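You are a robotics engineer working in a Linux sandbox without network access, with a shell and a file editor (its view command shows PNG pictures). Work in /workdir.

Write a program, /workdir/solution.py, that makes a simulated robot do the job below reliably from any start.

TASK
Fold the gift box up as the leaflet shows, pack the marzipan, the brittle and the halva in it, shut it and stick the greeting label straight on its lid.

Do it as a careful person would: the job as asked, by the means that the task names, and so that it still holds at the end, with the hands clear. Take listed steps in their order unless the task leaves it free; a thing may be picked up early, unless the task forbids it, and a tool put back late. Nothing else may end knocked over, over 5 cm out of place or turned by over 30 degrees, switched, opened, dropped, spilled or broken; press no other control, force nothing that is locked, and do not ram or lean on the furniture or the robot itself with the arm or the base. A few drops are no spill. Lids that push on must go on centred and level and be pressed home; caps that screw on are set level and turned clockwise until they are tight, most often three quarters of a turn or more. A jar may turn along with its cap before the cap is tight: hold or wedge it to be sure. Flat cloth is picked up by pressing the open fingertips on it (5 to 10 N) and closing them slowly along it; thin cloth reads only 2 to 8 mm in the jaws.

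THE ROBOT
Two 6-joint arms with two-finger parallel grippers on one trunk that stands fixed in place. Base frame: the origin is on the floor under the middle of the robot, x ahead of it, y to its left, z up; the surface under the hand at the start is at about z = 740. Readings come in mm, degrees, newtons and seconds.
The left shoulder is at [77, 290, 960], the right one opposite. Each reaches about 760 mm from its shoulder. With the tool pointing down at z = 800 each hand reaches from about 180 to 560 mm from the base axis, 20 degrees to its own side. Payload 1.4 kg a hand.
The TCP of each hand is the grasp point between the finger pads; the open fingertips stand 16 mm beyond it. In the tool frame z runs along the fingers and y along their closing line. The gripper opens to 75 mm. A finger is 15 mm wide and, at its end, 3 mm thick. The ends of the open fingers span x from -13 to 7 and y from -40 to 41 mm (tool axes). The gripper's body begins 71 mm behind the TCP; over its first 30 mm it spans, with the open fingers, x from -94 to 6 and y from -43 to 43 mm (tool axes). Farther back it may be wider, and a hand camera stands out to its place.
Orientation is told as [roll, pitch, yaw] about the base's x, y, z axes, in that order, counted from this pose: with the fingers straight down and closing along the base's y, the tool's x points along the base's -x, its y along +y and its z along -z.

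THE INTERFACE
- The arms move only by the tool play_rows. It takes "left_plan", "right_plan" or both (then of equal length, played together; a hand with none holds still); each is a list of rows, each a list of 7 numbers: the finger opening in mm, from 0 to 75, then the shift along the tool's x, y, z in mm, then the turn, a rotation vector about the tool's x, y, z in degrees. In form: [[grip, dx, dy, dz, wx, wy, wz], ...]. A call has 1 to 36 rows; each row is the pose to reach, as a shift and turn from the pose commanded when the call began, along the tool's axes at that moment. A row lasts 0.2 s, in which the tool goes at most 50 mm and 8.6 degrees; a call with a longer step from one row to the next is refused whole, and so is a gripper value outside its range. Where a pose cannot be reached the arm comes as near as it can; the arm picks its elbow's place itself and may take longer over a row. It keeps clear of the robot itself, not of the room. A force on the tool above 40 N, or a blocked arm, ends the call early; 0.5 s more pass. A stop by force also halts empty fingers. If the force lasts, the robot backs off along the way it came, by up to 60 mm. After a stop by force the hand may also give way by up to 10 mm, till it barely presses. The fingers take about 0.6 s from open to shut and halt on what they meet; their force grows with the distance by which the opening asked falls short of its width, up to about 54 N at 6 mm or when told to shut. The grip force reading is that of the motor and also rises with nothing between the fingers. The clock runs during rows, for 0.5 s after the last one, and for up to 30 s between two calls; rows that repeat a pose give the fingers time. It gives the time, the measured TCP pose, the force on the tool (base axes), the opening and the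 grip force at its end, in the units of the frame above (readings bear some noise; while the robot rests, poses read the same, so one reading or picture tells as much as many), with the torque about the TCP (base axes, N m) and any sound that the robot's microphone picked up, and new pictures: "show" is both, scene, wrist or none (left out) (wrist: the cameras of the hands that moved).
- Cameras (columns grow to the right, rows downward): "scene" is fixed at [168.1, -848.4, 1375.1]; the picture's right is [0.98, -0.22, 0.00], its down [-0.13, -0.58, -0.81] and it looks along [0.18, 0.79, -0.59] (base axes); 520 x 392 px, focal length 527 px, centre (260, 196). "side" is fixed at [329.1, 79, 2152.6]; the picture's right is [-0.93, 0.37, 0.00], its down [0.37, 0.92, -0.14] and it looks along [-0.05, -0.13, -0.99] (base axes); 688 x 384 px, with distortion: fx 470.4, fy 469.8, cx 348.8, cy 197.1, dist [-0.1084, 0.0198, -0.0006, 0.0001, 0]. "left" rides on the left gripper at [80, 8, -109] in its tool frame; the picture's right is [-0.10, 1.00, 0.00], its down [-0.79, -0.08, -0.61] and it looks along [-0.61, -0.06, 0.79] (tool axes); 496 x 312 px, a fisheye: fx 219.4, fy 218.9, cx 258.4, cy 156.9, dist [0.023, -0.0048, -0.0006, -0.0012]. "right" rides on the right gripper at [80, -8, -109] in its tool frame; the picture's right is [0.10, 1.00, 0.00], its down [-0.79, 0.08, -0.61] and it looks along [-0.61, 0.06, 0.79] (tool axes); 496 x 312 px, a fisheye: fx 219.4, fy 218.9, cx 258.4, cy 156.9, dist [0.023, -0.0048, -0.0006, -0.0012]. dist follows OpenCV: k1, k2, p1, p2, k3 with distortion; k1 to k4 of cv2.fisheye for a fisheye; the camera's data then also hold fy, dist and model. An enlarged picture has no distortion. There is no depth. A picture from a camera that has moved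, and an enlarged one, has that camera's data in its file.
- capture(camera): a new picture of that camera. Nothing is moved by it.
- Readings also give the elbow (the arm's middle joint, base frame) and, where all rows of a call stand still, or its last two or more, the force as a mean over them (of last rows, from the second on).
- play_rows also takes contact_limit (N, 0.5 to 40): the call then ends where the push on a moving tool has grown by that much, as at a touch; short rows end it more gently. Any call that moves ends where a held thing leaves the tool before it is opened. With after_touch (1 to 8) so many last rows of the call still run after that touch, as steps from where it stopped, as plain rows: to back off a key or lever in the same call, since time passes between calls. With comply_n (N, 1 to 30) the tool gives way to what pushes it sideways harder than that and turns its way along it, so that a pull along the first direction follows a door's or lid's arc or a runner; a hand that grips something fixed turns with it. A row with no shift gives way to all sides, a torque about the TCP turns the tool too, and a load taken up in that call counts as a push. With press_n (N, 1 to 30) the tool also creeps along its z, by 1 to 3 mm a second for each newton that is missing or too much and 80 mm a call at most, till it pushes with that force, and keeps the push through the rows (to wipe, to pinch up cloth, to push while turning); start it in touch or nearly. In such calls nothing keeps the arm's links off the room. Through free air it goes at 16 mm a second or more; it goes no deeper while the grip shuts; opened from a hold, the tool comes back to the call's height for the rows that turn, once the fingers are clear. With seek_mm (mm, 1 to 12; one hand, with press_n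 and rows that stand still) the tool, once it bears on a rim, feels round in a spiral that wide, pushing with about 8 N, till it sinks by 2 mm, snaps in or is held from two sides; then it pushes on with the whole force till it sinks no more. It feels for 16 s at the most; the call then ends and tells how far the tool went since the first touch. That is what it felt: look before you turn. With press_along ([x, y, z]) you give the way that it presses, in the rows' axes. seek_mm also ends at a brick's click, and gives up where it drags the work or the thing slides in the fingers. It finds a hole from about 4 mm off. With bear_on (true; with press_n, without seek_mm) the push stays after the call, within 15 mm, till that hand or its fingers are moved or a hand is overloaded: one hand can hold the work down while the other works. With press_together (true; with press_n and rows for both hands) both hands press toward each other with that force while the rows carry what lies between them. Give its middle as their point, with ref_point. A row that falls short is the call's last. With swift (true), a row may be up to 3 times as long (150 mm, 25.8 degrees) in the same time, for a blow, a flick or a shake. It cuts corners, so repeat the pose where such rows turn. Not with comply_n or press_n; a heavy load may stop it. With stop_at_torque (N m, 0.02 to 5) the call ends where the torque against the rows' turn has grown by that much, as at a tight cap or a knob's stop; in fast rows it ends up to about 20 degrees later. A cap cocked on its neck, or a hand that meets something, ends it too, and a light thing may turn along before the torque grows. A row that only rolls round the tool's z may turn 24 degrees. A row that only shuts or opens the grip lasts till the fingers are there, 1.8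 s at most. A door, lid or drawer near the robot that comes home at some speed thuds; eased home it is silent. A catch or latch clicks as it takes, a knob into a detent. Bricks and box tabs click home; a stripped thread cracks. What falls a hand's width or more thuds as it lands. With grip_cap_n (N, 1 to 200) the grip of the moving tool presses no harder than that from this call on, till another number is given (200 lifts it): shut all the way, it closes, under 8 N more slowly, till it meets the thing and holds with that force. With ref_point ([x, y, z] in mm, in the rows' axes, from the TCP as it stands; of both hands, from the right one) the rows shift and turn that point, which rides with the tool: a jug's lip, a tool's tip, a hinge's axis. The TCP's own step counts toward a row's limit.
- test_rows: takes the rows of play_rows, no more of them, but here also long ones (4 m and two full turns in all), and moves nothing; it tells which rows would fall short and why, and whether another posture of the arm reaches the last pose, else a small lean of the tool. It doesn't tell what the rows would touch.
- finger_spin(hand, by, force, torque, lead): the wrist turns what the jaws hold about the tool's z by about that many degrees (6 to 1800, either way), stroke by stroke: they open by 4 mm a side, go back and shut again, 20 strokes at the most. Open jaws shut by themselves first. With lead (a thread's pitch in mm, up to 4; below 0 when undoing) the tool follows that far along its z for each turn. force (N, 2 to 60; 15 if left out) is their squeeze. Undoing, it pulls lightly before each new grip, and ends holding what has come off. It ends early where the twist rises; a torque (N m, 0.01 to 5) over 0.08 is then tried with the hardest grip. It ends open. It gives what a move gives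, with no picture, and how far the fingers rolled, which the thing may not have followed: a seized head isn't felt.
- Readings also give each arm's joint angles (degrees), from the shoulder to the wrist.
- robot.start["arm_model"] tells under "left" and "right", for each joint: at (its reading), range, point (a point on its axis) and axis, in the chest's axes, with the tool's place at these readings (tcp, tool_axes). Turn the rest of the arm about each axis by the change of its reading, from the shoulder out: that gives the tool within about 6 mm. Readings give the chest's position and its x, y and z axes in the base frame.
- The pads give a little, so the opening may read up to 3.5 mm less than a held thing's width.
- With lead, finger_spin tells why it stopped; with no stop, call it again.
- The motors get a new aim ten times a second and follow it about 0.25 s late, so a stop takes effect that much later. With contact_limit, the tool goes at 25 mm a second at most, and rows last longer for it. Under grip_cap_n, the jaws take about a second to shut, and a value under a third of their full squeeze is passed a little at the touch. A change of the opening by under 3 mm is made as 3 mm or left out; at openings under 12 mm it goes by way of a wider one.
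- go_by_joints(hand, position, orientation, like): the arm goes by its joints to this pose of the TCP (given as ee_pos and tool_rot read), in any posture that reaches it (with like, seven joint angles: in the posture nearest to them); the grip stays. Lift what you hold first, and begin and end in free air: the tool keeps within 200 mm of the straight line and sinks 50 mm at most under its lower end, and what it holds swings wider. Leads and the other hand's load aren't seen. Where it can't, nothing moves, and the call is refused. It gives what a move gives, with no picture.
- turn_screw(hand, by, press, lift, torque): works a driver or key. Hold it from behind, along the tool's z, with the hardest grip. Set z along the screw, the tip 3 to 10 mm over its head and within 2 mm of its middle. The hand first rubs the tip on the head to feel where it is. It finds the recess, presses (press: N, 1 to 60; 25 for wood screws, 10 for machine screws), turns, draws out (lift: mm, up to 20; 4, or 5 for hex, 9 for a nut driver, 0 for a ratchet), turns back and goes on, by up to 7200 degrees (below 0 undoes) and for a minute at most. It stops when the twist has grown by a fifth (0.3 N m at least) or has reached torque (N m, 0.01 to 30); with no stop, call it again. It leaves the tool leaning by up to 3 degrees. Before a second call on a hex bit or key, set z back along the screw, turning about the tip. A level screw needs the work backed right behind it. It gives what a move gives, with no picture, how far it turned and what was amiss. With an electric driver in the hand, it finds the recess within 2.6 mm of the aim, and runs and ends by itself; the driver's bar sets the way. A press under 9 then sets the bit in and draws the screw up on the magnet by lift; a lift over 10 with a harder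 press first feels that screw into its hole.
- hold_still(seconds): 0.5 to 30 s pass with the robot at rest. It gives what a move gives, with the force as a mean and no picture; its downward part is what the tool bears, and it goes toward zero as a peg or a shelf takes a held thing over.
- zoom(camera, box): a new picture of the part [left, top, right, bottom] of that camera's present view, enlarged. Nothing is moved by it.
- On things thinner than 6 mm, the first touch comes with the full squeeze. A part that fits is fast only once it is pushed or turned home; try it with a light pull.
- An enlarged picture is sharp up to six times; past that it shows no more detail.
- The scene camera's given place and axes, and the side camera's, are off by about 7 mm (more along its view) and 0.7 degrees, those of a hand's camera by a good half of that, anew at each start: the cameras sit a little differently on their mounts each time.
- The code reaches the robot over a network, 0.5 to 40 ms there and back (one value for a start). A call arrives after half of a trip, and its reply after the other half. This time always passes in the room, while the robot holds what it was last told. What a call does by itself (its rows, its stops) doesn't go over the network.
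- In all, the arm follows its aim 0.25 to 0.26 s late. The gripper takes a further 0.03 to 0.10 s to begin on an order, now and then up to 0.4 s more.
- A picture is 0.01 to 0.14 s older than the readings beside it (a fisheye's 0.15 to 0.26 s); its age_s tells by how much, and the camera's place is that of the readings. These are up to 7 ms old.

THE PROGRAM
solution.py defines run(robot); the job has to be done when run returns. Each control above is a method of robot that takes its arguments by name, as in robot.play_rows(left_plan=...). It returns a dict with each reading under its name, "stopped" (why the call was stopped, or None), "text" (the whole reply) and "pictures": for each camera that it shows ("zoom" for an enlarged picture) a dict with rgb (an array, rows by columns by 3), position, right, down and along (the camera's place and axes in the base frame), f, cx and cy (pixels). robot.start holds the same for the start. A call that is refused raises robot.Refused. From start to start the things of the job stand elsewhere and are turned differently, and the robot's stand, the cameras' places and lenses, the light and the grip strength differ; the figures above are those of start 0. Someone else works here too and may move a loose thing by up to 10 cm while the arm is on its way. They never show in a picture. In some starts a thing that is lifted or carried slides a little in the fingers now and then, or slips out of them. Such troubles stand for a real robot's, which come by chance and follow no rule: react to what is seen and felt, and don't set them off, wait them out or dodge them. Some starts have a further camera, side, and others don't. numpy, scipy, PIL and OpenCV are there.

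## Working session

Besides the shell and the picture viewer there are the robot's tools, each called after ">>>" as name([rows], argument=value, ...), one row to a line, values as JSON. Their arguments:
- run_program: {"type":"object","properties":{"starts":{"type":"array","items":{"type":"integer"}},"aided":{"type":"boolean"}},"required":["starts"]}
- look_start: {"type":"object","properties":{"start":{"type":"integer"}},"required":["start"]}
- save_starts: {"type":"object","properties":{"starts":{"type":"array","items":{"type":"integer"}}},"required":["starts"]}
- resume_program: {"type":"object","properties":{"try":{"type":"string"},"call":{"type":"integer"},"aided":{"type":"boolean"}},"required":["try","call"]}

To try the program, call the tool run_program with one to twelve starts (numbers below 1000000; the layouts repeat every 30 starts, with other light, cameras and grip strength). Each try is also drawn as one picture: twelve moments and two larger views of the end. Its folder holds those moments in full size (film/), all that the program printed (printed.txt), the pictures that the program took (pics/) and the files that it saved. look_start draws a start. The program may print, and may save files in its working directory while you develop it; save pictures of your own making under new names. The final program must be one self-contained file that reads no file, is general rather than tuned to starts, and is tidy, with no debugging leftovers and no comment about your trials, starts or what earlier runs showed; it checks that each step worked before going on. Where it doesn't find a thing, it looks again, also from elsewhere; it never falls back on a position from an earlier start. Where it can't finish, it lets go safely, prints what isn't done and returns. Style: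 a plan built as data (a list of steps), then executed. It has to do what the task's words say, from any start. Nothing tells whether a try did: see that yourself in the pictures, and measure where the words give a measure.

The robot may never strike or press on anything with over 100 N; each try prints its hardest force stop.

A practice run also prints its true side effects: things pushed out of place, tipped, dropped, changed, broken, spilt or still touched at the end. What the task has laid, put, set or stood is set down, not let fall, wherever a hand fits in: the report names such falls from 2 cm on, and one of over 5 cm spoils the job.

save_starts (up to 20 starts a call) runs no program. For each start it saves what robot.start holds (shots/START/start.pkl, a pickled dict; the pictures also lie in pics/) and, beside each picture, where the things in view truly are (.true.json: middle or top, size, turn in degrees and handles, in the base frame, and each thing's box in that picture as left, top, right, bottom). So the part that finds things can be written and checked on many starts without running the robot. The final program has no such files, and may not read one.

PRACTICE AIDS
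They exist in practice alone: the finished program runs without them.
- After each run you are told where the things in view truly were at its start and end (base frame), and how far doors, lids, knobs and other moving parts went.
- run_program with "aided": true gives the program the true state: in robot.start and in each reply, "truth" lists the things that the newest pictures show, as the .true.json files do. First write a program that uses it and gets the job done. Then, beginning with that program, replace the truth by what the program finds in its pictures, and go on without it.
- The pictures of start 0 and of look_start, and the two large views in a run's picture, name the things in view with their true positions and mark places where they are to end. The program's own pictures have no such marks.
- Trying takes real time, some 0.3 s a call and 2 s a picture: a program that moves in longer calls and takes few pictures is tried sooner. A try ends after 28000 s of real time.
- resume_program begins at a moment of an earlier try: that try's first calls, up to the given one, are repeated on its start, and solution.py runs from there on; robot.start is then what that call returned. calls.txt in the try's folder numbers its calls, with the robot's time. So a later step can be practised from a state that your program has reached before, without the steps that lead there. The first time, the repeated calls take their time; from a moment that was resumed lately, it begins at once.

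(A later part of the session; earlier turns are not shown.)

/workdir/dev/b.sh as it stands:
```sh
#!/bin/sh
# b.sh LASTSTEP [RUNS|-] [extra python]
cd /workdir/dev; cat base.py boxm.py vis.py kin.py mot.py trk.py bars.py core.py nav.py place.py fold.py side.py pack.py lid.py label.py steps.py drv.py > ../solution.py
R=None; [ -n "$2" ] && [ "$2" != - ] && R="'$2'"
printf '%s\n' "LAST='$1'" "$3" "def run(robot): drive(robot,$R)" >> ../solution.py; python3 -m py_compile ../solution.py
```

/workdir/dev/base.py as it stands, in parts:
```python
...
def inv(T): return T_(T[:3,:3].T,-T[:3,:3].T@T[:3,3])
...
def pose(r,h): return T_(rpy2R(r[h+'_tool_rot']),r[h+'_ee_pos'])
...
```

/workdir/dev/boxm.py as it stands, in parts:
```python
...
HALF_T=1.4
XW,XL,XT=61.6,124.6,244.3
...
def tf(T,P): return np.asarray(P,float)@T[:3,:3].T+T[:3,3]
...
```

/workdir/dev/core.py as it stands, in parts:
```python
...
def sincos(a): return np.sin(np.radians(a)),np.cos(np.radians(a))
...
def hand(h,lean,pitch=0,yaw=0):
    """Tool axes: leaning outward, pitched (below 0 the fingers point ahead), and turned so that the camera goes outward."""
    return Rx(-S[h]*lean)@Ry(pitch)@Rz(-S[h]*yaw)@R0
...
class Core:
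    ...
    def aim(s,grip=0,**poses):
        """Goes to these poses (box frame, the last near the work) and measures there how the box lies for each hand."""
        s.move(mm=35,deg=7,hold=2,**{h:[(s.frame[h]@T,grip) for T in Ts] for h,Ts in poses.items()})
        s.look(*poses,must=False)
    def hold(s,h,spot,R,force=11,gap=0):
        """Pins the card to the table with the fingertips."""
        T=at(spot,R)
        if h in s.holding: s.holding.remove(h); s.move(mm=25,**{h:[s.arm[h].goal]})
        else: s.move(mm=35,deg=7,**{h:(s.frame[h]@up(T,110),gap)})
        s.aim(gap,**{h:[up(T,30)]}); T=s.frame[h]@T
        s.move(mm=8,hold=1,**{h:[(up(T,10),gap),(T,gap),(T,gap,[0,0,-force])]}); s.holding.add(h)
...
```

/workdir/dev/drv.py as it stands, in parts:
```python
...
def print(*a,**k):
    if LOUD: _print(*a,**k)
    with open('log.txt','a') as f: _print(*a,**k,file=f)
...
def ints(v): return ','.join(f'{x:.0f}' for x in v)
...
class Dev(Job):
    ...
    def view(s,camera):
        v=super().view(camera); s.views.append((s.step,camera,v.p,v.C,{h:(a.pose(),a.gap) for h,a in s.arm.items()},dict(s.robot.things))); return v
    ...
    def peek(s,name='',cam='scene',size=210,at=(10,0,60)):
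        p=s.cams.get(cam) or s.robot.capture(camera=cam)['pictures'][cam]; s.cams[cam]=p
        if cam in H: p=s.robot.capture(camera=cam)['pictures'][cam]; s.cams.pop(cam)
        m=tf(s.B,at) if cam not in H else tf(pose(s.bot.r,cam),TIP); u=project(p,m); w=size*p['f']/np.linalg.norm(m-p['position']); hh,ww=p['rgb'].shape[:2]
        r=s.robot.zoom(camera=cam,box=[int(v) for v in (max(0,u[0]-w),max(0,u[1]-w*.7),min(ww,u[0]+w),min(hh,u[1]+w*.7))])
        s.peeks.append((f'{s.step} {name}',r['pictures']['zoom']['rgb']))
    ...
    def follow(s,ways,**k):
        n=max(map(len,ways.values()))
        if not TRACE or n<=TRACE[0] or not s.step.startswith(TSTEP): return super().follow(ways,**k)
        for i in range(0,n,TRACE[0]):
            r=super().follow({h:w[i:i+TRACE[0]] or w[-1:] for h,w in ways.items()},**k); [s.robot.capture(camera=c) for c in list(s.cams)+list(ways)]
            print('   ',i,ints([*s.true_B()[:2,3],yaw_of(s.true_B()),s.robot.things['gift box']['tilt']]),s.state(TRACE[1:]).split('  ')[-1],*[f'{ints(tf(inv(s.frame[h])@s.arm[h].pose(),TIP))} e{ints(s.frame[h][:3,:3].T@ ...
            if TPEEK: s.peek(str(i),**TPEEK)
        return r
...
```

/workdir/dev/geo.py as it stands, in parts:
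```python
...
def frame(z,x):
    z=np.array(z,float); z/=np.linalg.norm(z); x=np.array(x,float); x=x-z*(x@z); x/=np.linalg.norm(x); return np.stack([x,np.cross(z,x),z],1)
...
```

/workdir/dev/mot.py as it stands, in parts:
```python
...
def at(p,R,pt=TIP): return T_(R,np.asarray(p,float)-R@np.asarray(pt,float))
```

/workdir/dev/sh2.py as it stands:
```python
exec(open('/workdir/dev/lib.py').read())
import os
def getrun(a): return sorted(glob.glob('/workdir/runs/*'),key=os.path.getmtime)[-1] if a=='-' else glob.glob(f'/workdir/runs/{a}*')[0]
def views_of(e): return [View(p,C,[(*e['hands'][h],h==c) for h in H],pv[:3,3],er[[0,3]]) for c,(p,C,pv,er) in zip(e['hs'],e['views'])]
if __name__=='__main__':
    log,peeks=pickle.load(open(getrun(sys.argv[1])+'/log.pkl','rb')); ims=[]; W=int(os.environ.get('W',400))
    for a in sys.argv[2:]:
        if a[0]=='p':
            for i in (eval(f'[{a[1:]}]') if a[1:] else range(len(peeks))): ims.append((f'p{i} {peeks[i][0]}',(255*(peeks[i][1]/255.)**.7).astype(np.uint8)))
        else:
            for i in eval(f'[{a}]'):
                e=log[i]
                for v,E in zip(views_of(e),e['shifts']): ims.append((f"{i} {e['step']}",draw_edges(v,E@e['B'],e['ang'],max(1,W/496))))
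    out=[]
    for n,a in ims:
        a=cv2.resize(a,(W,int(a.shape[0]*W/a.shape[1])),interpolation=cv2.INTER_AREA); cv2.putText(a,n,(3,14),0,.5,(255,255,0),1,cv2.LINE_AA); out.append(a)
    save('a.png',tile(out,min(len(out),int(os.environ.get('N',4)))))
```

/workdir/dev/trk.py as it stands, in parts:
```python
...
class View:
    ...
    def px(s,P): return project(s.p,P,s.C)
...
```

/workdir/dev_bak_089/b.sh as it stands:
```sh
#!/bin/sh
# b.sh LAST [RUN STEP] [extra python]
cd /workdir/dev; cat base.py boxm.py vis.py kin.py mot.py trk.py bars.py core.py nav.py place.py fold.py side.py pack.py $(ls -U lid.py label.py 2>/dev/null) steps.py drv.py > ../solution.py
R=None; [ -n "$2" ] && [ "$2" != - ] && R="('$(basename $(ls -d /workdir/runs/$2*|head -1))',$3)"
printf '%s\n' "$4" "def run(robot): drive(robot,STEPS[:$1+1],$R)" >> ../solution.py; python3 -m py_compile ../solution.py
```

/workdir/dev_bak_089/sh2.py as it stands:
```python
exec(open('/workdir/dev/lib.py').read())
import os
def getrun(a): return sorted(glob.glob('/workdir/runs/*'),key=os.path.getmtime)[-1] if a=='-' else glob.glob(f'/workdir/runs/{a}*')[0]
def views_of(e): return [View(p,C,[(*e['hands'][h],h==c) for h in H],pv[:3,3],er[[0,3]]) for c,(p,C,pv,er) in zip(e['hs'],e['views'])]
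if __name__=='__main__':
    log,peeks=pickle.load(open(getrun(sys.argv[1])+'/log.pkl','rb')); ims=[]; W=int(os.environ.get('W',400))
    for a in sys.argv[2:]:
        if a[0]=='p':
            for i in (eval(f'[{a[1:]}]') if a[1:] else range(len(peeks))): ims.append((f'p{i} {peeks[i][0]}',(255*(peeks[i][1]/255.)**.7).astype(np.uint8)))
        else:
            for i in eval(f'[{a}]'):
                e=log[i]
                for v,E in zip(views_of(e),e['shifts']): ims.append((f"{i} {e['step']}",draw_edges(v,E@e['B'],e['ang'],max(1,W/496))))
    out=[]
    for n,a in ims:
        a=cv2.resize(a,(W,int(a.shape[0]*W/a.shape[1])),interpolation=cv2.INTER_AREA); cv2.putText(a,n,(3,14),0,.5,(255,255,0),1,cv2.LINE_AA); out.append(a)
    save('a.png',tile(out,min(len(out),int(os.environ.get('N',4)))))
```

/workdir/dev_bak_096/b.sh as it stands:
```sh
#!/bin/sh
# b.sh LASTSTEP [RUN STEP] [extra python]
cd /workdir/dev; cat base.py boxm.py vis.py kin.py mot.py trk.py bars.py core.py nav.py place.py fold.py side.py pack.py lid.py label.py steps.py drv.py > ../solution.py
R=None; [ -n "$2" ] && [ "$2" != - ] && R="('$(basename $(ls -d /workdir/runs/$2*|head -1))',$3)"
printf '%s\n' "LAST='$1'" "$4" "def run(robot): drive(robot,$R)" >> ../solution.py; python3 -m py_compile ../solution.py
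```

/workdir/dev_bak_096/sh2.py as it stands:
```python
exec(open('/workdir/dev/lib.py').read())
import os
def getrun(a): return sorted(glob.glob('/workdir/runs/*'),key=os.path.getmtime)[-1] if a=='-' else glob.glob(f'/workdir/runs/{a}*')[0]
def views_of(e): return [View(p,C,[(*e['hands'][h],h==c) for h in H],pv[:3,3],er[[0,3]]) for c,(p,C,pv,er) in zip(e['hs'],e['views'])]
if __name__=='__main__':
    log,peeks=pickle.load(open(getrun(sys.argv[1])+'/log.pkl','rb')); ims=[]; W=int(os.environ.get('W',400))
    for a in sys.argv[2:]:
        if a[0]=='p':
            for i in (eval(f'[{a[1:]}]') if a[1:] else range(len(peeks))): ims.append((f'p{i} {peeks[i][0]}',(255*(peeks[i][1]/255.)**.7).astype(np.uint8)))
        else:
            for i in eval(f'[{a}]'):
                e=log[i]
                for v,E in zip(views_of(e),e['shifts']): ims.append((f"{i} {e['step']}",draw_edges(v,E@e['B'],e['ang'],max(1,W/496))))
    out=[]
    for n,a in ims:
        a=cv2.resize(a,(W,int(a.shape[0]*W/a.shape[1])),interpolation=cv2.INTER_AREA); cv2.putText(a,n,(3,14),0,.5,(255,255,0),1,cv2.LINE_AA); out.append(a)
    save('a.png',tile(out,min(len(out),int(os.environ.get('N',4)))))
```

>>> resume_program(try="114_start28", call=81, aided=true)

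```text
start 28: the program ran to its end; ended at 287 s after 96 calls; force stops 3, the hardest at 40 N; side effects: none; picture: runs/118_start28/film.png
truly, at the start (base frame, mm): gift box middle [329.0, 10.0, 741.0], turned -86.0 degrees; marzipan middle [450.0, 361.0, 757.0], turned -63.0 degrees; gift box inside top [333.0, 10.0, 743.0], turned -86.0 degrees; brittle middle [520.0, 404.0, 756.0], turned -59.0 degrees; halva middle [590.0, 446.0, 757.0], turned -55.0 degrees; greeting label middle [449.0, -299.0, 815.0], turned -61.0 degrees; gift box front wall middle [237.0, 4.0, 741.0], turned to -0.0 degrees (shut 90.0, open 0.0); gift box right front ear middle [246.0, -118.0, 741.0], turned to -0.0 degrees (shut 90.0, open 0.0); gift box right outer wall middle [338.0, -120.0, 741.0], turned to 0.0 degrees (shut 90.0, open 0.0); gift box right wall top middle [341.0, -154.0, 741.0], turned to 0.0 degrees (shut 90.0, open 0.0); gift box right inner wall middle [343.0, -189.0, 741.0], turned to 0.0 degrees (shut 90.0, open 0.0); gift box back wall middle [422.0, 16.0, 741.0], turned to -0.0 degrees (shut 90.0, open 0.0); gift box right back ear middle [429.0, -106.0, 741.0], turned to 0.0 degrees (shut 90.0, open 0.0); gift box left front ear middle [229.0, 126.0, 741.0], turned to -0.0 degrees (shut 90.0, open 0.0); gift box left outer wall middle [320.0, 140.0, 741.0], turned to 0.0 degrees (shut 90.0, open 0.0); gift box left wall top middle [318.0, 174.0, 741.0], turned to 0.0 degrees (shut 90.0, open 0.0)
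truly, at the end (base frame, mm): gift box middle [407.0, 59.0, 741.0], turned -75.0 degrees; marzipan middle [450.0, 361.0, 757.0], turned -63.0 degrees; gift box inside top [411.0, 60.0, 743.0], turned -75.0 degrees; brittle middle [520.0, 404.0, 756.0], turned -59.0 degrees; halva middle [590.0, 446.0, 757.0], turned -55.0 degrees; greeting label middle [449.0, -299.0, 815.0], turned -61.0 degrees; gift box right lid wing middle [528.0, -22.0, 861.0], turned to 0.1 degrees (shut 90.0, open 0.0); gift box left lid wing middle [470.0, 191.0, 861.0], turned to -0.8 degrees (shut 90.0, open 0.0); gift box right back ear middle [501.0, -41.0, 772.0], turned to 10.7 degrees (shut 90.0, open 0.0); gift box right wall top middle [450.0, -100.0, 742.0], turned to 0.0 degrees (shut 90.0, open 0.0); gift box right outer wall middle [441.0, -66.0, 742.0], turned to 0.0 degrees (shut 90.0, open 0.0); gift box right inner wall middle [459.0, -133.0, 742.0], turned to -0.0 degrees (shut 90.0, open 0.0); gift box left back ear middle [439.0, 195.0, 771.0], turned to 5.9 degrees (shut 90.0, open 0.0); gift box left wall top middle [363.0, 218.0, 742.0], turned to 0.7 degrees (shut 90.0, open 0.0); gift box left inner wall middle [354.0, 251.0, 743.0], turned to 0.7 degrees (shut 90.0, open 0.0); gift box right front ear middle [351.0, -83.0, 742.0], turned to 0.9 degrees (shut 90.0, open 0.0)
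truly, parts that move: gift box front wall turns from 90 (shut) to 0 (open) degrees: -0 at the start, -0 to 9.2 on the way, 0.1 at the end; gift box right front ear turns from 90 (shut) to 0 (open) degrees: -0 at the start, -0 to 4.9 on the way, 0.9 at the end; gift box right outer wall turns from 90 (shut) to 0 (open) degrees: 0 at the start, -0.2 to 4.9 on the way, 0 at the end; gift box right wall top turns from 90 (shut) to 0 (open) degrees: 0 at the start, 0 to 0.1 on the way, 0 at the end; gift box right inner wall turns from 90 (shut) to 0 (open) degrees: 0 at the start, 0 to 0 on the way, -0 at the end; gift box back wall turns from 90 (shut) to 0 (open) degrees: -0 at the start, -0 to 137.9 on the way, 74.3 at the end; gift box right back ear turns from 90 (shut) to 0 (open) degrees: 0 at the start, -6.6 to 61.5 on the way, 10.7 at the end; gift box left front ear turns from 90 (shut) to 0 (open) degrees: -0 at the start, -0 to 1.1 on the way, 0.9 at the end
GIVEUP 12recover 174 it has been tried 3 times ['7lift_front@89', '9lift_front@144', '11lift_front@163']
```

```bash
cd /workdir; for r in 117 118; do cat runs/${r}_*/log.txt | cut -c1-150; done
```

```text
  look#1 r 140 0.65 d4,4,1
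0 3 -10 6 6 x-80 z36 front=0 x-79 z35 front=1
0 3 3 6 6 x-76 z29 front=0 x-75 z30 front=0
0 -4 -4 6 6 x-80 z31 front=0 x-79 z31 front=0
0 3 -10 3 6 x-101 z23 front=0 x-100 z23 front=0
0 3 -10 6 2 x-82 z33 front=0 x-80 z34 front=0
50 -6 -6 6 6 x-83 z27 front=1 x-84 z28 front=0
50 -6 -6 3 6 x-99 z23 front=1 x-100 z22 front=1
50 -6 -14 6 6 x-80 z35 front=0 x-81 z33 front=1
30 -10 -10 6 6 x-81 z32 front=1 x-81 z33 front=1
30 -10 -10 4 2 x-95 z24 front=1 x-96 z24 front=1
   HITCH stopped in row 5 (left hand): the force on the tool passed its limit at 40 N (the readings are from after the  281,-26,757
fold the front wall up: stopped in row 5 (left hand): the force on the tool passed its limit at 40 N (the readings are from after the stop); the comma
8 recover @ 100 394,60,14,0 BACK=76 earBL=6 earBR=11
0 3 -10 6 6 x-118 z11 front=9 x-76 z36 front=0
0 3 3 6 6 x-115 z9 front=9 x-72 z32 front=0
0 -4 -4 6 6 x-72 z35 front=1 x-73 z37 front=1
0 3 -10 3 6 x-99 z24 front=1 x-99 z22 front=1
   HITCH stopped in row 7 (left hand): the force on the tool passed its limit at 40 N (the readings are from after the  286,-26,757
fold the front wall up: stopped in row 7 (left hand): the force on the tool passed its limit at 40 N (the readings are from after the stop); the comma
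10 recover @ 155 403,59,15,0 BACK=75 earBL=6 earBR=11
   HITCH stopped in row 5 (left hand): the force on the tool passed its limit at 40 N (the readings are from after the  296,-30,757
fold the front wall up: stopped in row 5 (left hand): the force on the tool passed its limit at 40 N (the readings are from after the stop); the comma
12 recover @ 174 407,59,15,0 BACK=74 earBL=6 earBR=11
GIVEUP 12recover it has been tried 3 times
```

```bash
cd /workdir; cat > dev/x1.py <<'E'
def lf(s):
    h='right'; s.hold('left',(20,16,HALF_T),hand('left',41,-5,90),14); print('FL',s.bot.r['left_wrist_force'])
    def mk(gap,lean,yaw):
        c=[1,gap/2,15] if gap else [1,-3.3,15]
        return c,lambda r,z,f=0,fz=0,pitch=3,y=-58:(at([-XW-r,y,z],hand(h,lean,pitch,yaw),c),gap,[f,0,-fz])
    c,pad=mk(0,4,90); s.aim(right=[pad(72,90,y=-110)[0],pad(72,28)[0]])
    for gap,lean,yaw,p0,p1,N in VAR:
        c,pad=mk(gap,lean,yaw); out=[]
        def tell():
            p=tf(inv(s.frame[h])@s.arm[h].pose(),c); s.robot.capture(camera=h); out.append(f"({p[0]:.1f},{p[2]-fl:.1f}|{s.robot.fresh.get('front',-1):.0f})")
        s.follow({h:[pad(68,12,0,0,p0),pad(68,-1.5,0,0,p0),pad(68,-1.5,0,2,p0)]},hold=1); fl=max(-3,tf(inv(s.frame[h])@s.arm[h].pose(),c)[2]); tell()
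        s.follow({h:[pad(66,fl,2,1,p0),pad(61.4,fl,N,1,p0)]},mm=4,hold=2); tell()
        s.follow({h:[pad(61.4,fl,N,1,p1)]},mm=4,hold=2); tell(); s.peek(str((gap,lean,yaw,p0,p1,N)),cam='right',size=20+gap*.6); FL=s.bot.r['left_wrist_force']
        for a in (4,8,14):
            s.follow({h:[pad(62.4*sincos(a)[1]-1,fl+62.4*sincos(a)[0],N,0,p1)]},mm=4,hold=2); tell()
        s.follow({h:[pad(64,20,0,0,p1),pad(74,20,0,0,p0)]})
        print(gap,lean,yaw,p0,p1,N,f'fl{fl:.1f}',*out,ints(FL))
    raise Finished
Dev.lift_front=lf
VAR=((0,4,90,3,3,6),(0,12,78,3,3,6),(0,12,102,3,3,6),(0,-4,90,3,3,6),(75,4,90,-9,-9,6),(75,4,90,-9,-16,6),(75,10,80,-9,-9,6),(75,10,100,-9,-9,6))
E
dev/b.sh lift_front 114 "$(cat dev/x1.py)"
```

```text
(no output)
```

>>> resume_program(try="114_start2", call=74, aided=true)

```text
start 2: the program ran to its end; ended at 232 s after 139 calls; force stops 0; side effects: eid box is still touched; picture: runs/119_start2/film.png
truly, at the start (base frame, mm): gift box middle [274.0, 2.0, 741.0], turned -118.0 degrees; marzipan middle [409.0, 416.0, 757.0], turned -167.0 degrees; gift box inside top [278.0, 1.0, 743.0], turned -118.0 degrees; brittle middle [433.0, 337.0, 756.0], turned -163.0 degrees; halva middle [457.0, 259.0, 757.0], turned -159.0 degrees; greeting label middle [330.0, -393.0, 815.0], turned -87.0 degrees; gift box right outer wall middle [214.0, -113.0, 741.0], turned to 0.0 degrees (shut 90.0, open 0.0); gift box back wall middle [357.0, -41.0, 741.0], turned to -0.0 degrees (shut 90.0, open 0.0); gift box right back ear middle [298.0, -149.0, 741.0], turned to 0.0 degrees (shut 90.0, open 0.0); gift box front wall middle [192.0, 46.0, 741.0], turned to 0.0 degrees (shut 90.0, open 0.0); gift box right wall top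 middle [197.0, -144.0, 741.0], turned to 0.0 degrees (shut 90.0, open 0.0); gift box right front ear middle [136.0, -63.0, 741.0], turned to -0.0 degrees (shut 90.0, open 0.0); gift box right inner wall middle [181.0, -174.0, 741.0], turned to 0.0 degrees (shut 90.0, open 0.0); gift box left inner wall middle [367.0, 179.0, 741.0], turned to 0.0 degrees (shut 90.0, open 0.0); gift box left front ear middle [250.0, 153.0, 741.0], turned to -0.0 degrees (shut 90.0, open 0.0); gift box left outer wall middle [335.0, 117.0, 741.0], turned to 0.0 degrees (shut 90.0, open 0.0)
truly, at the end (base frame, mm): gift box middle [403.0, -71.0, 741.0], turned -95.0 degrees; marzipan middle [409.0, 416.0, 757.0], turned -167.0 degrees; gift box inside top [407.0, -72.0, 743.0], turned -95.0 degrees; brittle middle [433.0, 337.0, 756.0], turned -163.0 degrees; halva middle [457.0, 259.0, 757.0], turned -159.0 degrees; greeting label middle [330.0, -393.0, 815.0], turned -87.0 degrees; gift box back wall middle [472.0, -77.0, 772.0], turned to 76.8 degrees (shut 90.0, open 0.0); gift box front wall middle [311.0, -63.0, 742.0], turned to 0.2 degrees (shut 90.0, open 0.0); gift box right front ear middle [301.0, -185.0, 742.0], turned to 0.9 degrees (shut 90.0, open 0.0); gift box left outer wall middle [415.0, 58.0, 742.0], turned to 0.0 degrees (shut 90.0, open 0.0); gift box left back ear middle [477.0, 44.0, 772.0], turned to 12.3 degrees (shut 90.0, open 0.0); gift box lid middle [493.0, -79.0, 861.0], turned to -0.0 degrees (shut 90.0, open 0.0); gift box right outer wall middle [392.0, -201.0, 742.0], turned to 0.2 degrees (shut 90.0, open 0.0); gift box left wall top middle [418.0, 93.0, 742.0], turned to 0.2 degrees (shut 90.0, open 0.0); gift box left front ear middle [323.0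, 59.0, 742.0], turned to 1.0 degrees (shut 90.0, open 0.0); gift box left lid wing middle [503.0, 31.0, 862.0], turned to 0.1 degrees (shut 90.0, open 0.0)
truly, parts that move: gift box right outer wall turns from 90 (shut) to 0 (open) degrees: 0 at the start, 0 to 0.2 on the way, 0.2 at the end; gift box back wall turns from 90 (shut) to 0 (open) degrees: -0 at the start, -0 to 79.2 on the way, 76.8 at the end; gift box right back ear turns from 90 (shut) to 0 (open) degrees: 0 at the start, 0 to 4.4 on the way, 4.4 at the end; gift box front wall turns from 90 (shut) to 0 (open) degrees: 0 at the start, 0 to 5.6 on the way, 0.2 at the end; gift box right wall top turns from 90 (shut) to 0 (open) degrees: 0 at the start, 0 to 1 on the way, 0.8 at the end; gift box right front ear turns from 90 (shut) to 0 (open) degrees: -0 at the start, -0 to 1 on the way, 0.9 at the end; gift box right inner wall turns from 90 (shut) to 0 (open) degrees: 0 at the start, 0 to 1.1 on the way, 1.1 at the end; gift box left inner wall turns from 90 (shut) to 0 (open) degrees: 0 at the start, 0 to 0.1 on the way, 0.1 at the end
END 7lift_front 213 []
```

```bash
cd /workdir; for r in 119; do cat runs/${r}_*/log.txt | cut -c1-150; done;  W=400 N=4 python3 dev/sh2.py 119 p
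```

```text
FL [-2.0, 3.0, 20.7]
0 4 90 3 3 6 fl0.2 (-131.2,0.0|1) (-121.6,-0.2|1) (-121.4,-0.5|1) (-121.5,0.8|2) (-118.3,4.6|6) (-83.5,26.4|0) -1,4,20
0 12 78 3 3 6 fl0.6 (-130.7,0.0|0) (-117.5,1.7|0) (-117.0,1.9|-0) (-92.5,10.0|0) (-88.9,14.2|0) (-78.9,25.3|0) -1,2,20
0 12 102 3 3 6 fl0.9 (-132.4,0.0|0) (-118.5,0.5|-0) (-117.8,0.7|0) (-117.8,4.3|3) (-83.9,22.8|1) (-80.3,27.5|1) -0,3,20
   HITCH row 6 (row 6: the arm would meet the other arm; short by 13.0 mm and 2.0 degrees) 270,-106,762
   HITCH row 1 (row 1: the arm would meet the other arm; short by 16.0 mm and 2.0 degrees) 270,-106,755
   HITCH row 1 (row 1: the arm would meet the other arm; short by 17.0 mm and 2.0 degrees) 270,-106,759
   HITCH row 1 (row 1: the arm would meet the other arm; short by 11.0 mm and 2.0 degrees) 271,-106,766
   HITCH row 1 (row 1: the arm would meet the other arm; short by 30.0 mm and 6.0 degrees) 274,-106,769
   HITCH row 1 (row 1: the arm would meet the other arm; short by 23.0 mm and 4.0 degrees) 276,-106,769
   HITCH row 1 (row 1: the arm would meet the other arm; short by 24.0 mm and 4.0 degrees) 276,-106,771
   HITCH row 1 (row 1: the arm would meet the other arm; short by 24.0 mm and 4.0 degrees) 276,-106,775
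   HITCH row 1 (row 1: the arm would meet the other arm; short by 48.0 mm and 8.0 degrees) 277,-106,778
   HITCH row 1 (row 1: the arm would meet the other arm; short by 26.0 mm and 4.0 degrees) 278,-106,784
   HITCH row 1 (row 1: the arm would meet the other arm; short by 27.0 mm and 4.0 degrees) 276,-106,780
0 -4 90 3 3 6 fl12.7 (-130.4,0.0|1) (-131.2,-0.0|1) (-131.2,-0.0|1) (-131.2,-0.0|1) (-131.1,-0.0|1) (-131.2,-0.3|1) -1,3,21
75 4 90 -9 -9 6 fl0.7 (-136.8,0.0|1) (-119.3,1.2|1) (-118.5,0.4|0) (-103.4,11.1|0) (-104.4,12.3|0) (-105.4,15.4|0) 0,3,19
75 4 90 -9 -16 6 fl0.4 (-137.5,0.0|0) (-117.8,0.4|0) (-118.1,2.0|0) (-95.6,18.0|0) (-93.8,21.3|0) (-92.9,27.6|0) 0,3,21
75 10 80 -9 -9 6 fl0.6 (-139.0,0.0|0) (-117.1,1.4|-0) (-117.4,1.6|-0) (-100.1,10.4|0) (-100.6,11.2|0) (-101.2,16.5|0) -0,2,20
75 10 100 -9 -9 6 fl0.9 (-136.9,0.0|0) (-91.8,8.7|0) (-93.5,8.8|0) (-92.4,14.2|0) (-91.8,19.4|0) (-91.3,26.1|0) -0,3,20
```

View /workdir/v/a.png

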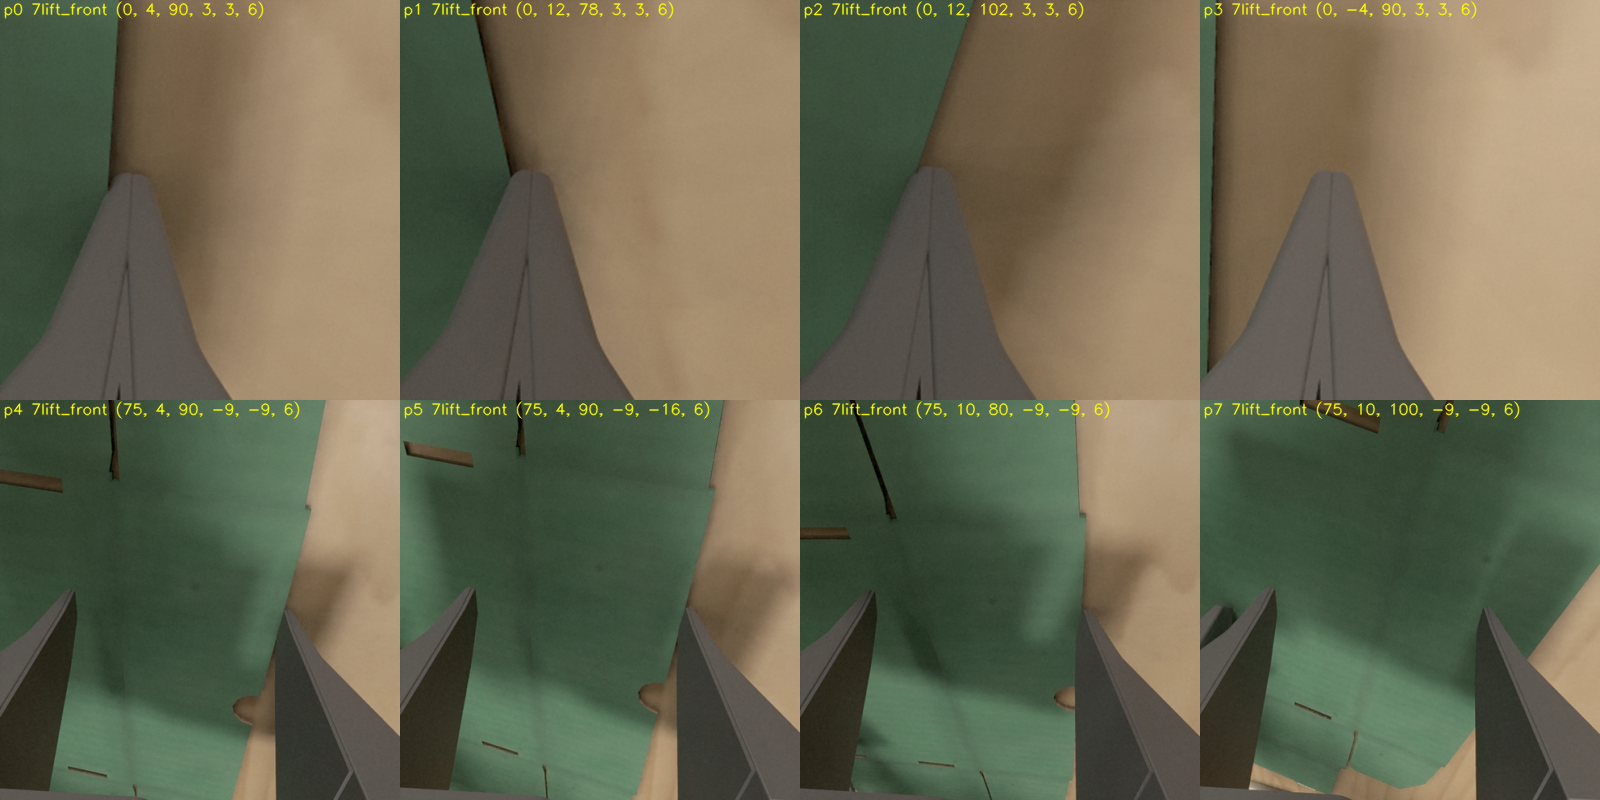

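```bash
cd /workdir; cat > dev/x1.py <<'E'
def lf(s):
    h='right'; s.hold('left',(25,24,HALF_T),hand('left',41,-5,90),17); print('FL',s.bot.r['left_wrist_force'])
    def mk(gap,lean,yaw):
        c=[1,gap/2,15] if gap else [1,-3.3,15]
        return c,lambda r,z,f=0,fz=0,pitch=3,y=-62:(at([-XW-r,y,z],hand(h,lean,pitch,yaw),c),gap,[f,0,-fz])
    for gap,lean,yaw,p0,p1,N,P in VAR:
        c,pad=mk(gap,lean,yaw); out=[]; s.aim(gap,right=[pad(72,28,0,0,p0)[0]])
        def tell():
            p=tf(inv(s.frame[h])@s.arm[h].pose(),c); s.robot.capture(camera=h); out.append(f"({p[0]:.1f},{p[2]-fl:.1f}|{s.robot.fresh.get('front',-1):.0f})")
        s.follow({h:[pad(68,12,0,0,p0),pad(68,-1.5,0,0,p0),pad(68,-1.5,1,P,p0)]},hold=1); fl=max(-3,tf(inv(s.frame[h])@s.arm[h].pose(),c)[2]); tell()
        s.follow({h:[pad(66,fl,4,P,p0),pad(61.4,fl,N,P,p0)]},mm=4,hold=2); tell()
        s.follow({h:[pad(61.4,fl,N,P,p1)]},mm=4,hold=2); tell()
        s.follow({h:[pad(61.4,fl,N-1,0,p1)]+[pad(62.4*sincos(a)[1]-1,fl+62.4*sincos(a)[0],N-1,0,p1) for a in (5,10,15)]},mm=6,hold=2); tell()
        s.follow({h:[pad(64,20,0,0,p1),pad(74,20,0,0,p0)]})
        print(gap,lean,yaw,p0,p1,N,P,f'fl{fl:.1f}',*out,ints(s.bot.r['left_wrist_force']))
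    raise Finished
Dev.lift_front=lf
VAR=((75,3,90,-6,-6,7,4),(75,3,90,-6,-16,7,4),(75,3,90,-14,-14,7,3),(75,3,90,-6,-16,7,2.5),(0,3,90,3,-20,7,4),(0,3,90,10,-12,7,4),(0,3,90,-6,-20,7,4),(0,3,90,3,-10,7,6))
E
dev/b.sh lift_front 114 "$(cat dev/x1.py)"
```

```text
(no output)
```

>>> resume_program(try="114_start2", call=74, aided=true)

```text
start 2: the program ran to its end; ended at 229 s after 92 calls; force stops 0; side effects: eid box is still touched; picture: runs/120_start2/film.png
truly, at the start (base frame, mm): gift box middle [274.0, 2.0, 741.0], turned -118.0 degrees; marzipan middle [409.0, 416.0, 757.0], turned -167.0 degrees; gift box inside top [278.0, 1.0, 743.0], turned -118.0 degrees; brittle middle [433.0, 337.0, 756.0], turned -163.0 degrees; halva middle [457.0, 259.0, 757.0], turned -159.0 degrees; greeting label middle [330.0, -393.0, 815.0], turned -87.0 degrees; gift box right outer wall middle [214.0, -113.0, 741.0], turned to 0.0 degrees (shut 90.0, open 0.0); gift box back wall middle [357.0, -41.0, 741.0], turned to -0.0 degrees (shut 90.0, open 0.0); gift box right back ear middle [298.0, -149.0, 741.0], turned to 0.0 degrees (shut 90.0, open 0.0); gift box front wall middle [192.0, 46.0, 741.0], turned to 0.0 degrees (shut 90.0, open 0.0); gift box right wall top middle [197.0, -144.0, 741.0], turned to 0.0 degrees (shut 90.0, open 0.0); gift box right front ear middle [136.0, -63.0, 741.0], turned to -0.0 degrees (shut 90.0, open 0.0); gift box right inner wall middle [181.0, -174.0, 741.0], turned to 0.0 degrees (shut 90.0, open 0.0); gift box left inner wall middle [367.0, 179.0, 741.0], turned to 0.0 degrees (shut 90.0, open 0.0); gift box left front ear middle [250.0, 153.0, 741.0], turned to -0.0 degrees (shut 90.0,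 open 0.0); gift box left outer wall middle [335.0, 117.0, 741.0], turned to 0.0 degrees (shut 90.0, open 0.0)
truly, at the end (base frame, mm): gift box middle [407.0, -73.0, 741.0], turned -93.0 degrees; marzipan middle [409.0, 416.0, 757.0], turned -167.0 degrees; gift box inside top [411.0, -73.0, 743.0], turned -93.0 degrees; brittle middle [433.0, 337.0, 756.0], turned -163.0 degrees; halva middle [457.0, 259.0, 757.0], turned -159.0 degrees; greeting label middle [330.0, -393.0, 815.0], turned -87.0 degrees; gift box back wall middle [476.0, -76.0, 772.0], turned to 76.0 degrees (shut 90.0, open 0.0); gift box right front ear middle [310.0, -191.0, 742.0], turned to 0.9 degrees (shut 90.0, open 0.0); gift box front wall middle [315.0, -68.0, 742.0], turned to 0.6 degrees (shut 90.0, open 0.0); gift box left back ear middle [476.0, 46.0, 772.0], turned to 12.3 degrees (shut 90.0, open 0.0); gift box left outer wall middle [413.0, 57.0, 742.0], turned to 0.5 degrees (shut 90.0, open 0.0); gift box lid middle [498.0, -77.0, 861.0], turned to 0.0 degrees (shut 90.0, open 0.0); gift box left wall top middle [415.0, 92.0, 742.0], turned to 0.1 degrees (shut 90.0, open 0.0); gift box left front ear middle [321.0, 54.0, 742.0], turned to 1.0 degrees (shut 90.0, open 0.0); gift box left lid wing middle [504.0, 34.0, 862.0], turned to 0.1 degrees (shut 90.0, open 0.0); gift box right outer wall middle [401.0, -202.0, 742.0], turned to 0.1 degrees (shut 90.0, open 0.0)
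truly, parts that move: gift box right outer wall turns from 90 (shut) to 0 (open) degrees: 0 at the start, 0 to 0.3 on the way, 0.1 at the end; gift box back wall turns from 90 (shut) to 0 (open) degrees: -0 at the start, -0 to 79.2 on the way, 76 at the end; gift box right back ear turns from 90 (shut) to 0 (open) degrees: 0 at the start, 0 to 4.3 on the way, 4.3 at the end; gift box front wall turns from 90 (shut) to 0 (open) degrees: 0 at the start, 0 to 1.5 on the way, 0.6 at the end; gift box right wall top turns from 90 (shut) to 0 (open) degrees: 0 at the start, 0 to 1 on the way, 0.7 at the end; gift box right front ear turns from 90 (shut) to 0 (open) degrees: -0 at the start, -0 to 1 on the way, 0.9 at the end; gift box right inner wall turns from 90 (shut) to 0 (open) degrees: 0 at the start, 0 to 1.1 on the way, 1.1 at the end; gift box left inner wall turns from 90 (shut) to 0 (open) degrees: 0 at the start, 0 to 0.1 on the way, 0.1 at the end
END 7lift_front 166 []
```

```bash
cd /workdir; for r in 120; do cat runs/${r}_*/log.txt | cut -c1-150; done
```

```text
FL [-1.6, 2.5, 23.2]
75 3 90 -6 -6 7 4 fl-2.2 (-133.6,0.0|1) (-124.2,-0.4|1) (-124.3,-0.3|1) (-93.1,20.0|-0) 0,2,22
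75 3 90 -6 -16 7 4 fl-1.0 (-132.8,0.0|0) (-120.7,-0.3|0) (-120.8,0.1|0) (-92.0,25.2|1) -1,2,22
75 3 90 -14 -14 7 3 fl-0.3 (-133.0,0.0|1) (-123.7,-0.2|0) (-123.6,-0.5|0) (-97.2,21.8|-0) 0,2,22
75 3 90 -6 -16 7 2.5 fl-0.9 (-132.3,0.0|0) (-120.7,-0.4|-0) (-120.8,-0.3|0) (-91.5,25.7|0) 0,2,22
0 3 90 3 -20 7 4 fl-0.2 (-132.8,0.0|0) (-119.0,-0.4|0) (-119.6,1.3|2) (-88.7,33.6|1) 0,1,22
0 3 90 10 -12 7 4 fl-2.7 (-130.6,0.0|1) (-117.8,-0.1|0) (-118.1,1.7|1) (-83.7,33.4|1) 0,2,22
  look#7 r 142 0.65 d5,5,1
0 3 90 -6 -20 7 4 fl-0.0 (-134.9,0.0|1) (-122.2,0.1|1) (-122.8,1.0|1) (-88.0,32.3|1) -0,2,22
0 3 90 3 -10 7 6 fl-0.5 (-132.6,0.0|1) (-119.6,-0.3|1) (-119.9,0.7|1) (-81.4,32.9|1) -0,3,22
```

```bash
cd /workdir; cat > dev/x1.py <<'E'
def lf(s):
    h='right'; s.hold('left',(-5,30,HALF_T),hand('left',41,-5,90),17)
    def mk(gap,lean,yaw):
        c=[1,gap/2,15] if gap else [1,-3.3,15]
        return c,lambda r,z,f=0,fz=0,pitch=3,y=-62:(at([-XW-r,y,z],hand(h,lean,pitch,yaw),c),gap,[f,0,-fz])
    v=s.view('left'); u=v.px(tf(s.frame['left'],[-124,-62,5])); box=[int(x) for x in (u[0]-26,u[1]-17,u[0]+26,u[1]+17)]
    for gap,lean,yaw,p0,p1,N,P in VAR:
        c,pad=mk(gap,lean,yaw); out=[]; s.aim(gap,right=[pad(72,28,0,0,p0)[0]])
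        def tell():
            p=tf(inv(s.frame[h])@s.arm[h].pose(),c); s.peeks.append(('',s.robot.zoom(camera='left',box=box)['pictures']['zoom']['rgb'])); out.append(f"({p[0]:.1f},{p[2]-fl:.1f}|{s.robot.fresh.get('front',-1):.1f})")
        s.follow({h:[pad(68,12,0,0,p0),pad(68,-1.5,0,0,p0),pad(68,-1.5,1,P,p0)]},hold=1); fl=max(-3,tf(inv(s.frame[h])@s.arm[h].pose(),c)[2]); tell()
        s.follow({h:[pad(66,fl,4,P,p0),pad(61.4,fl,N,P,p0)]},mm=4,hold=2); tell()
        s.follow({h:[pad(61.4,fl,N-1,0,p1)]},mm=4,hold=2); tell()
        for a in (2,4,7): s.follow({h:[pad(62.4*sincos(a)[1]-1,fl+62.4*sincos(a)[0],N-1,0,p1)]},mm=6,hold=2); tell()
        s.follow({h:[pad(64,20,0,0,p1),pad(74,20,0,0,p0)]})
        print(gap,lean,yaw,p0,p1,N,P,f'fl{fl:.1f}',*out)
    raise Finished
Dev.lift_front=lf
VAR=((0,3,90,3,3,7,4),(60,3,90,-8,-8,7,4))
E
dev/b.sh lift_front 114 "$(cat dev/x1.py)"
```

```text
(no output)
```

>>> resume_program(try="114_start2", call=74, aided=true)

```text
start 2: the program ran to its end; ended at 171 s after 35 calls; force stops 0; side effects: eid box is still touched; picture: runs/121_start2/film.png
truly, at the start (base frame, mm): gift box middle [274.0, 2.0, 741.0], turned -118.0 degrees; marzipan middle [409.0, 416.0, 757.0], turned -167.0 degrees; gift box inside top [278.0, 1.0, 743.0], turned -118.0 degrees; brittle middle [433.0, 337.0, 756.0], turned -163.0 degrees; halva middle [457.0, 259.0, 757.0], turned -159.0 degrees; greeting label middle [330.0, -393.0, 815.0], turned -87.0 degrees; gift box right outer wall middle [214.0, -113.0, 741.0], turned to 0.0 degrees (shut 90.0, open 0.0); gift box back wall middle [357.0, -41.0, 741.0], turned to -0.0 degrees (shut 90.0, open 0.0); gift box right back ear middle [298.0, -149.0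, 741.0], turned to 0.0 degrees (shut 90.0, open 0.0); gift box front wall middle [192.0, 46.0, 741.0], turned to 0.0 degrees (shut 90.0, open 0.0); gift box right wall top middle [197.0, -144.0, 741.0], turned to 0.0 degrees (shut 90.0, open 0.0); gift box right front ear middle [136.0, -63.0, 741.0], turned to -0.0 degrees (shut 90.0, open 0.0); gift box right inner wall middle [181.0, -174.0, 741.0], turned to 0.0 degrees (shut 90.0, open 0.0); gift box left inner wall middle [367.0, 179.0, 741.0], turned to 0.0 degrees (shut 90.0, open 0.0); gift box left front ear middle [250.0, 153.0, 741.0], turned to -0.0 degrees (shut 90.0, open 0.0); gift box left outer wall middle [335.0, 117.0, 741.0], turned to 0.0 degrees (shut 90.0, open 0.0)
truly, at the end (base frame, mm): gift box middle [400.0, -70.0, 741.0], turned -96.0 degrees; marzipan middle [409.0, 416.0, 757.0], turned -167.0 degrees; gift box inside top [404.0, -70.0, 743.0], turned -96.0 degrees; brittle middle [433.0, 337.0, 756.0], turned -163.0 degrees; halva middle [457.0, 259.0, 757.0], turned -159.0 degrees; greeting label middle [330.0, -393.0, 815.0], turned -87.0 degrees; gift box right front ear middle [295.0, -182.0, 742.0], turned to 1.0 degrees (shut 90.0, open 0.0); gift box front wall middle [308.0, -60.0, 742.0], turned to 0.3 degrees (shut 90.0, open 0.0); gift box back wall middle [467.0, -77.0, 773.0], turned to 78.9 degrees (shut 90.0, open 0.0); gift box left outer wall middle [414.0, 59.0, 742.0], turned to 0.0 degrees (shut 90.0, open 0.0); gift box left back ear middle [474.0, 45.0, 772.0], turned to 12.3 degrees (shut 90.0, open 0.0); gift box left front ear middle [322.0, 62.0, 742.0], turned to 1.1 degrees (shut 90.0, open 0.0); gift box left wall top middle [417.0, 94.0, 742.0],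 turned to 0.2 degrees (shut 90.0, open 0.0); gift box right outer wall middle [386.0, -199.0, 742.0], turned to 0.0 degrees (shut 90.0, open 0.0); gift box lid middle [484.0, -79.0, 862.0], turned to -0.0 degrees (shut 90.0, open 0.0); gift box right wall top middle [382.0, -234.0, 742.0], turned to 1.0 degrees (shut 90.0, open 0.0)
truly, parts that move: gift box right outer wall turns from 90 (shut) to 0 (open) degrees: 0 at the start, 0 to 0 on the way, 0 at the end; gift box back wall turns from 90 (shut) to 0 (open) degrees: -0 at the start, -0 to 79.2 on the way, 78.9 at the end; gift box right back ear turns from 90 (shut) to 0 (open) degrees: 0 at the start, 0 to 4.3 on the way, 4.3 at the end; gift box front wall turns from 90 (shut) to 0 (open) degrees: 0 at the start, 0 to 6 on the way, 0.3 at the end; gift box right wall top turns from 90 (shut) to 0 (open) degrees: 0 at the start, 0 to 1 on the way, 1 at the end; gift box right front ear turns from 90 (shut) to 0 (open) degrees: -0 at the start, -0 to 1 on the way, 1 at the end; gift box right inner wall turns from 90 (shut) to 0 (open) degrees: 0 at the start, 0 to 1.1 on the way, 1.1 at the end; gift box left inner wall turns from 90 (shut) to 0 (open) degrees: 0 at the start, 0 to 0.1 on the way, 0.1 at the end
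END 7lift_front 109 []
```

```bash
cd /workdir; for r in 121; do cat runs/${r}_*/log.txt | cut -c1-170; done; W=480 N=3 python3 dev/sh2.py 121 p
```

```text
0 3 90 3 3 7 4 fl-0.2 (-131.8,0.0|1.3) (-122.2,-0.2|1.2) (-122.3,-0.4|1.2) (-120.9,0.2|1.8) (-120.9,2.7|4.0) (-120.7,4.6|6.0)
60 3 90 -8 -8 7 4 fl-0.3 (-131.9,0.0|0.4) (-123.8,-0.2|0.3) (-122.7,-0.3|0.3) (-122.9,-0.3|0.4) (-122.5,2.5|3.0) (-122.3,4.9|5.2)
```

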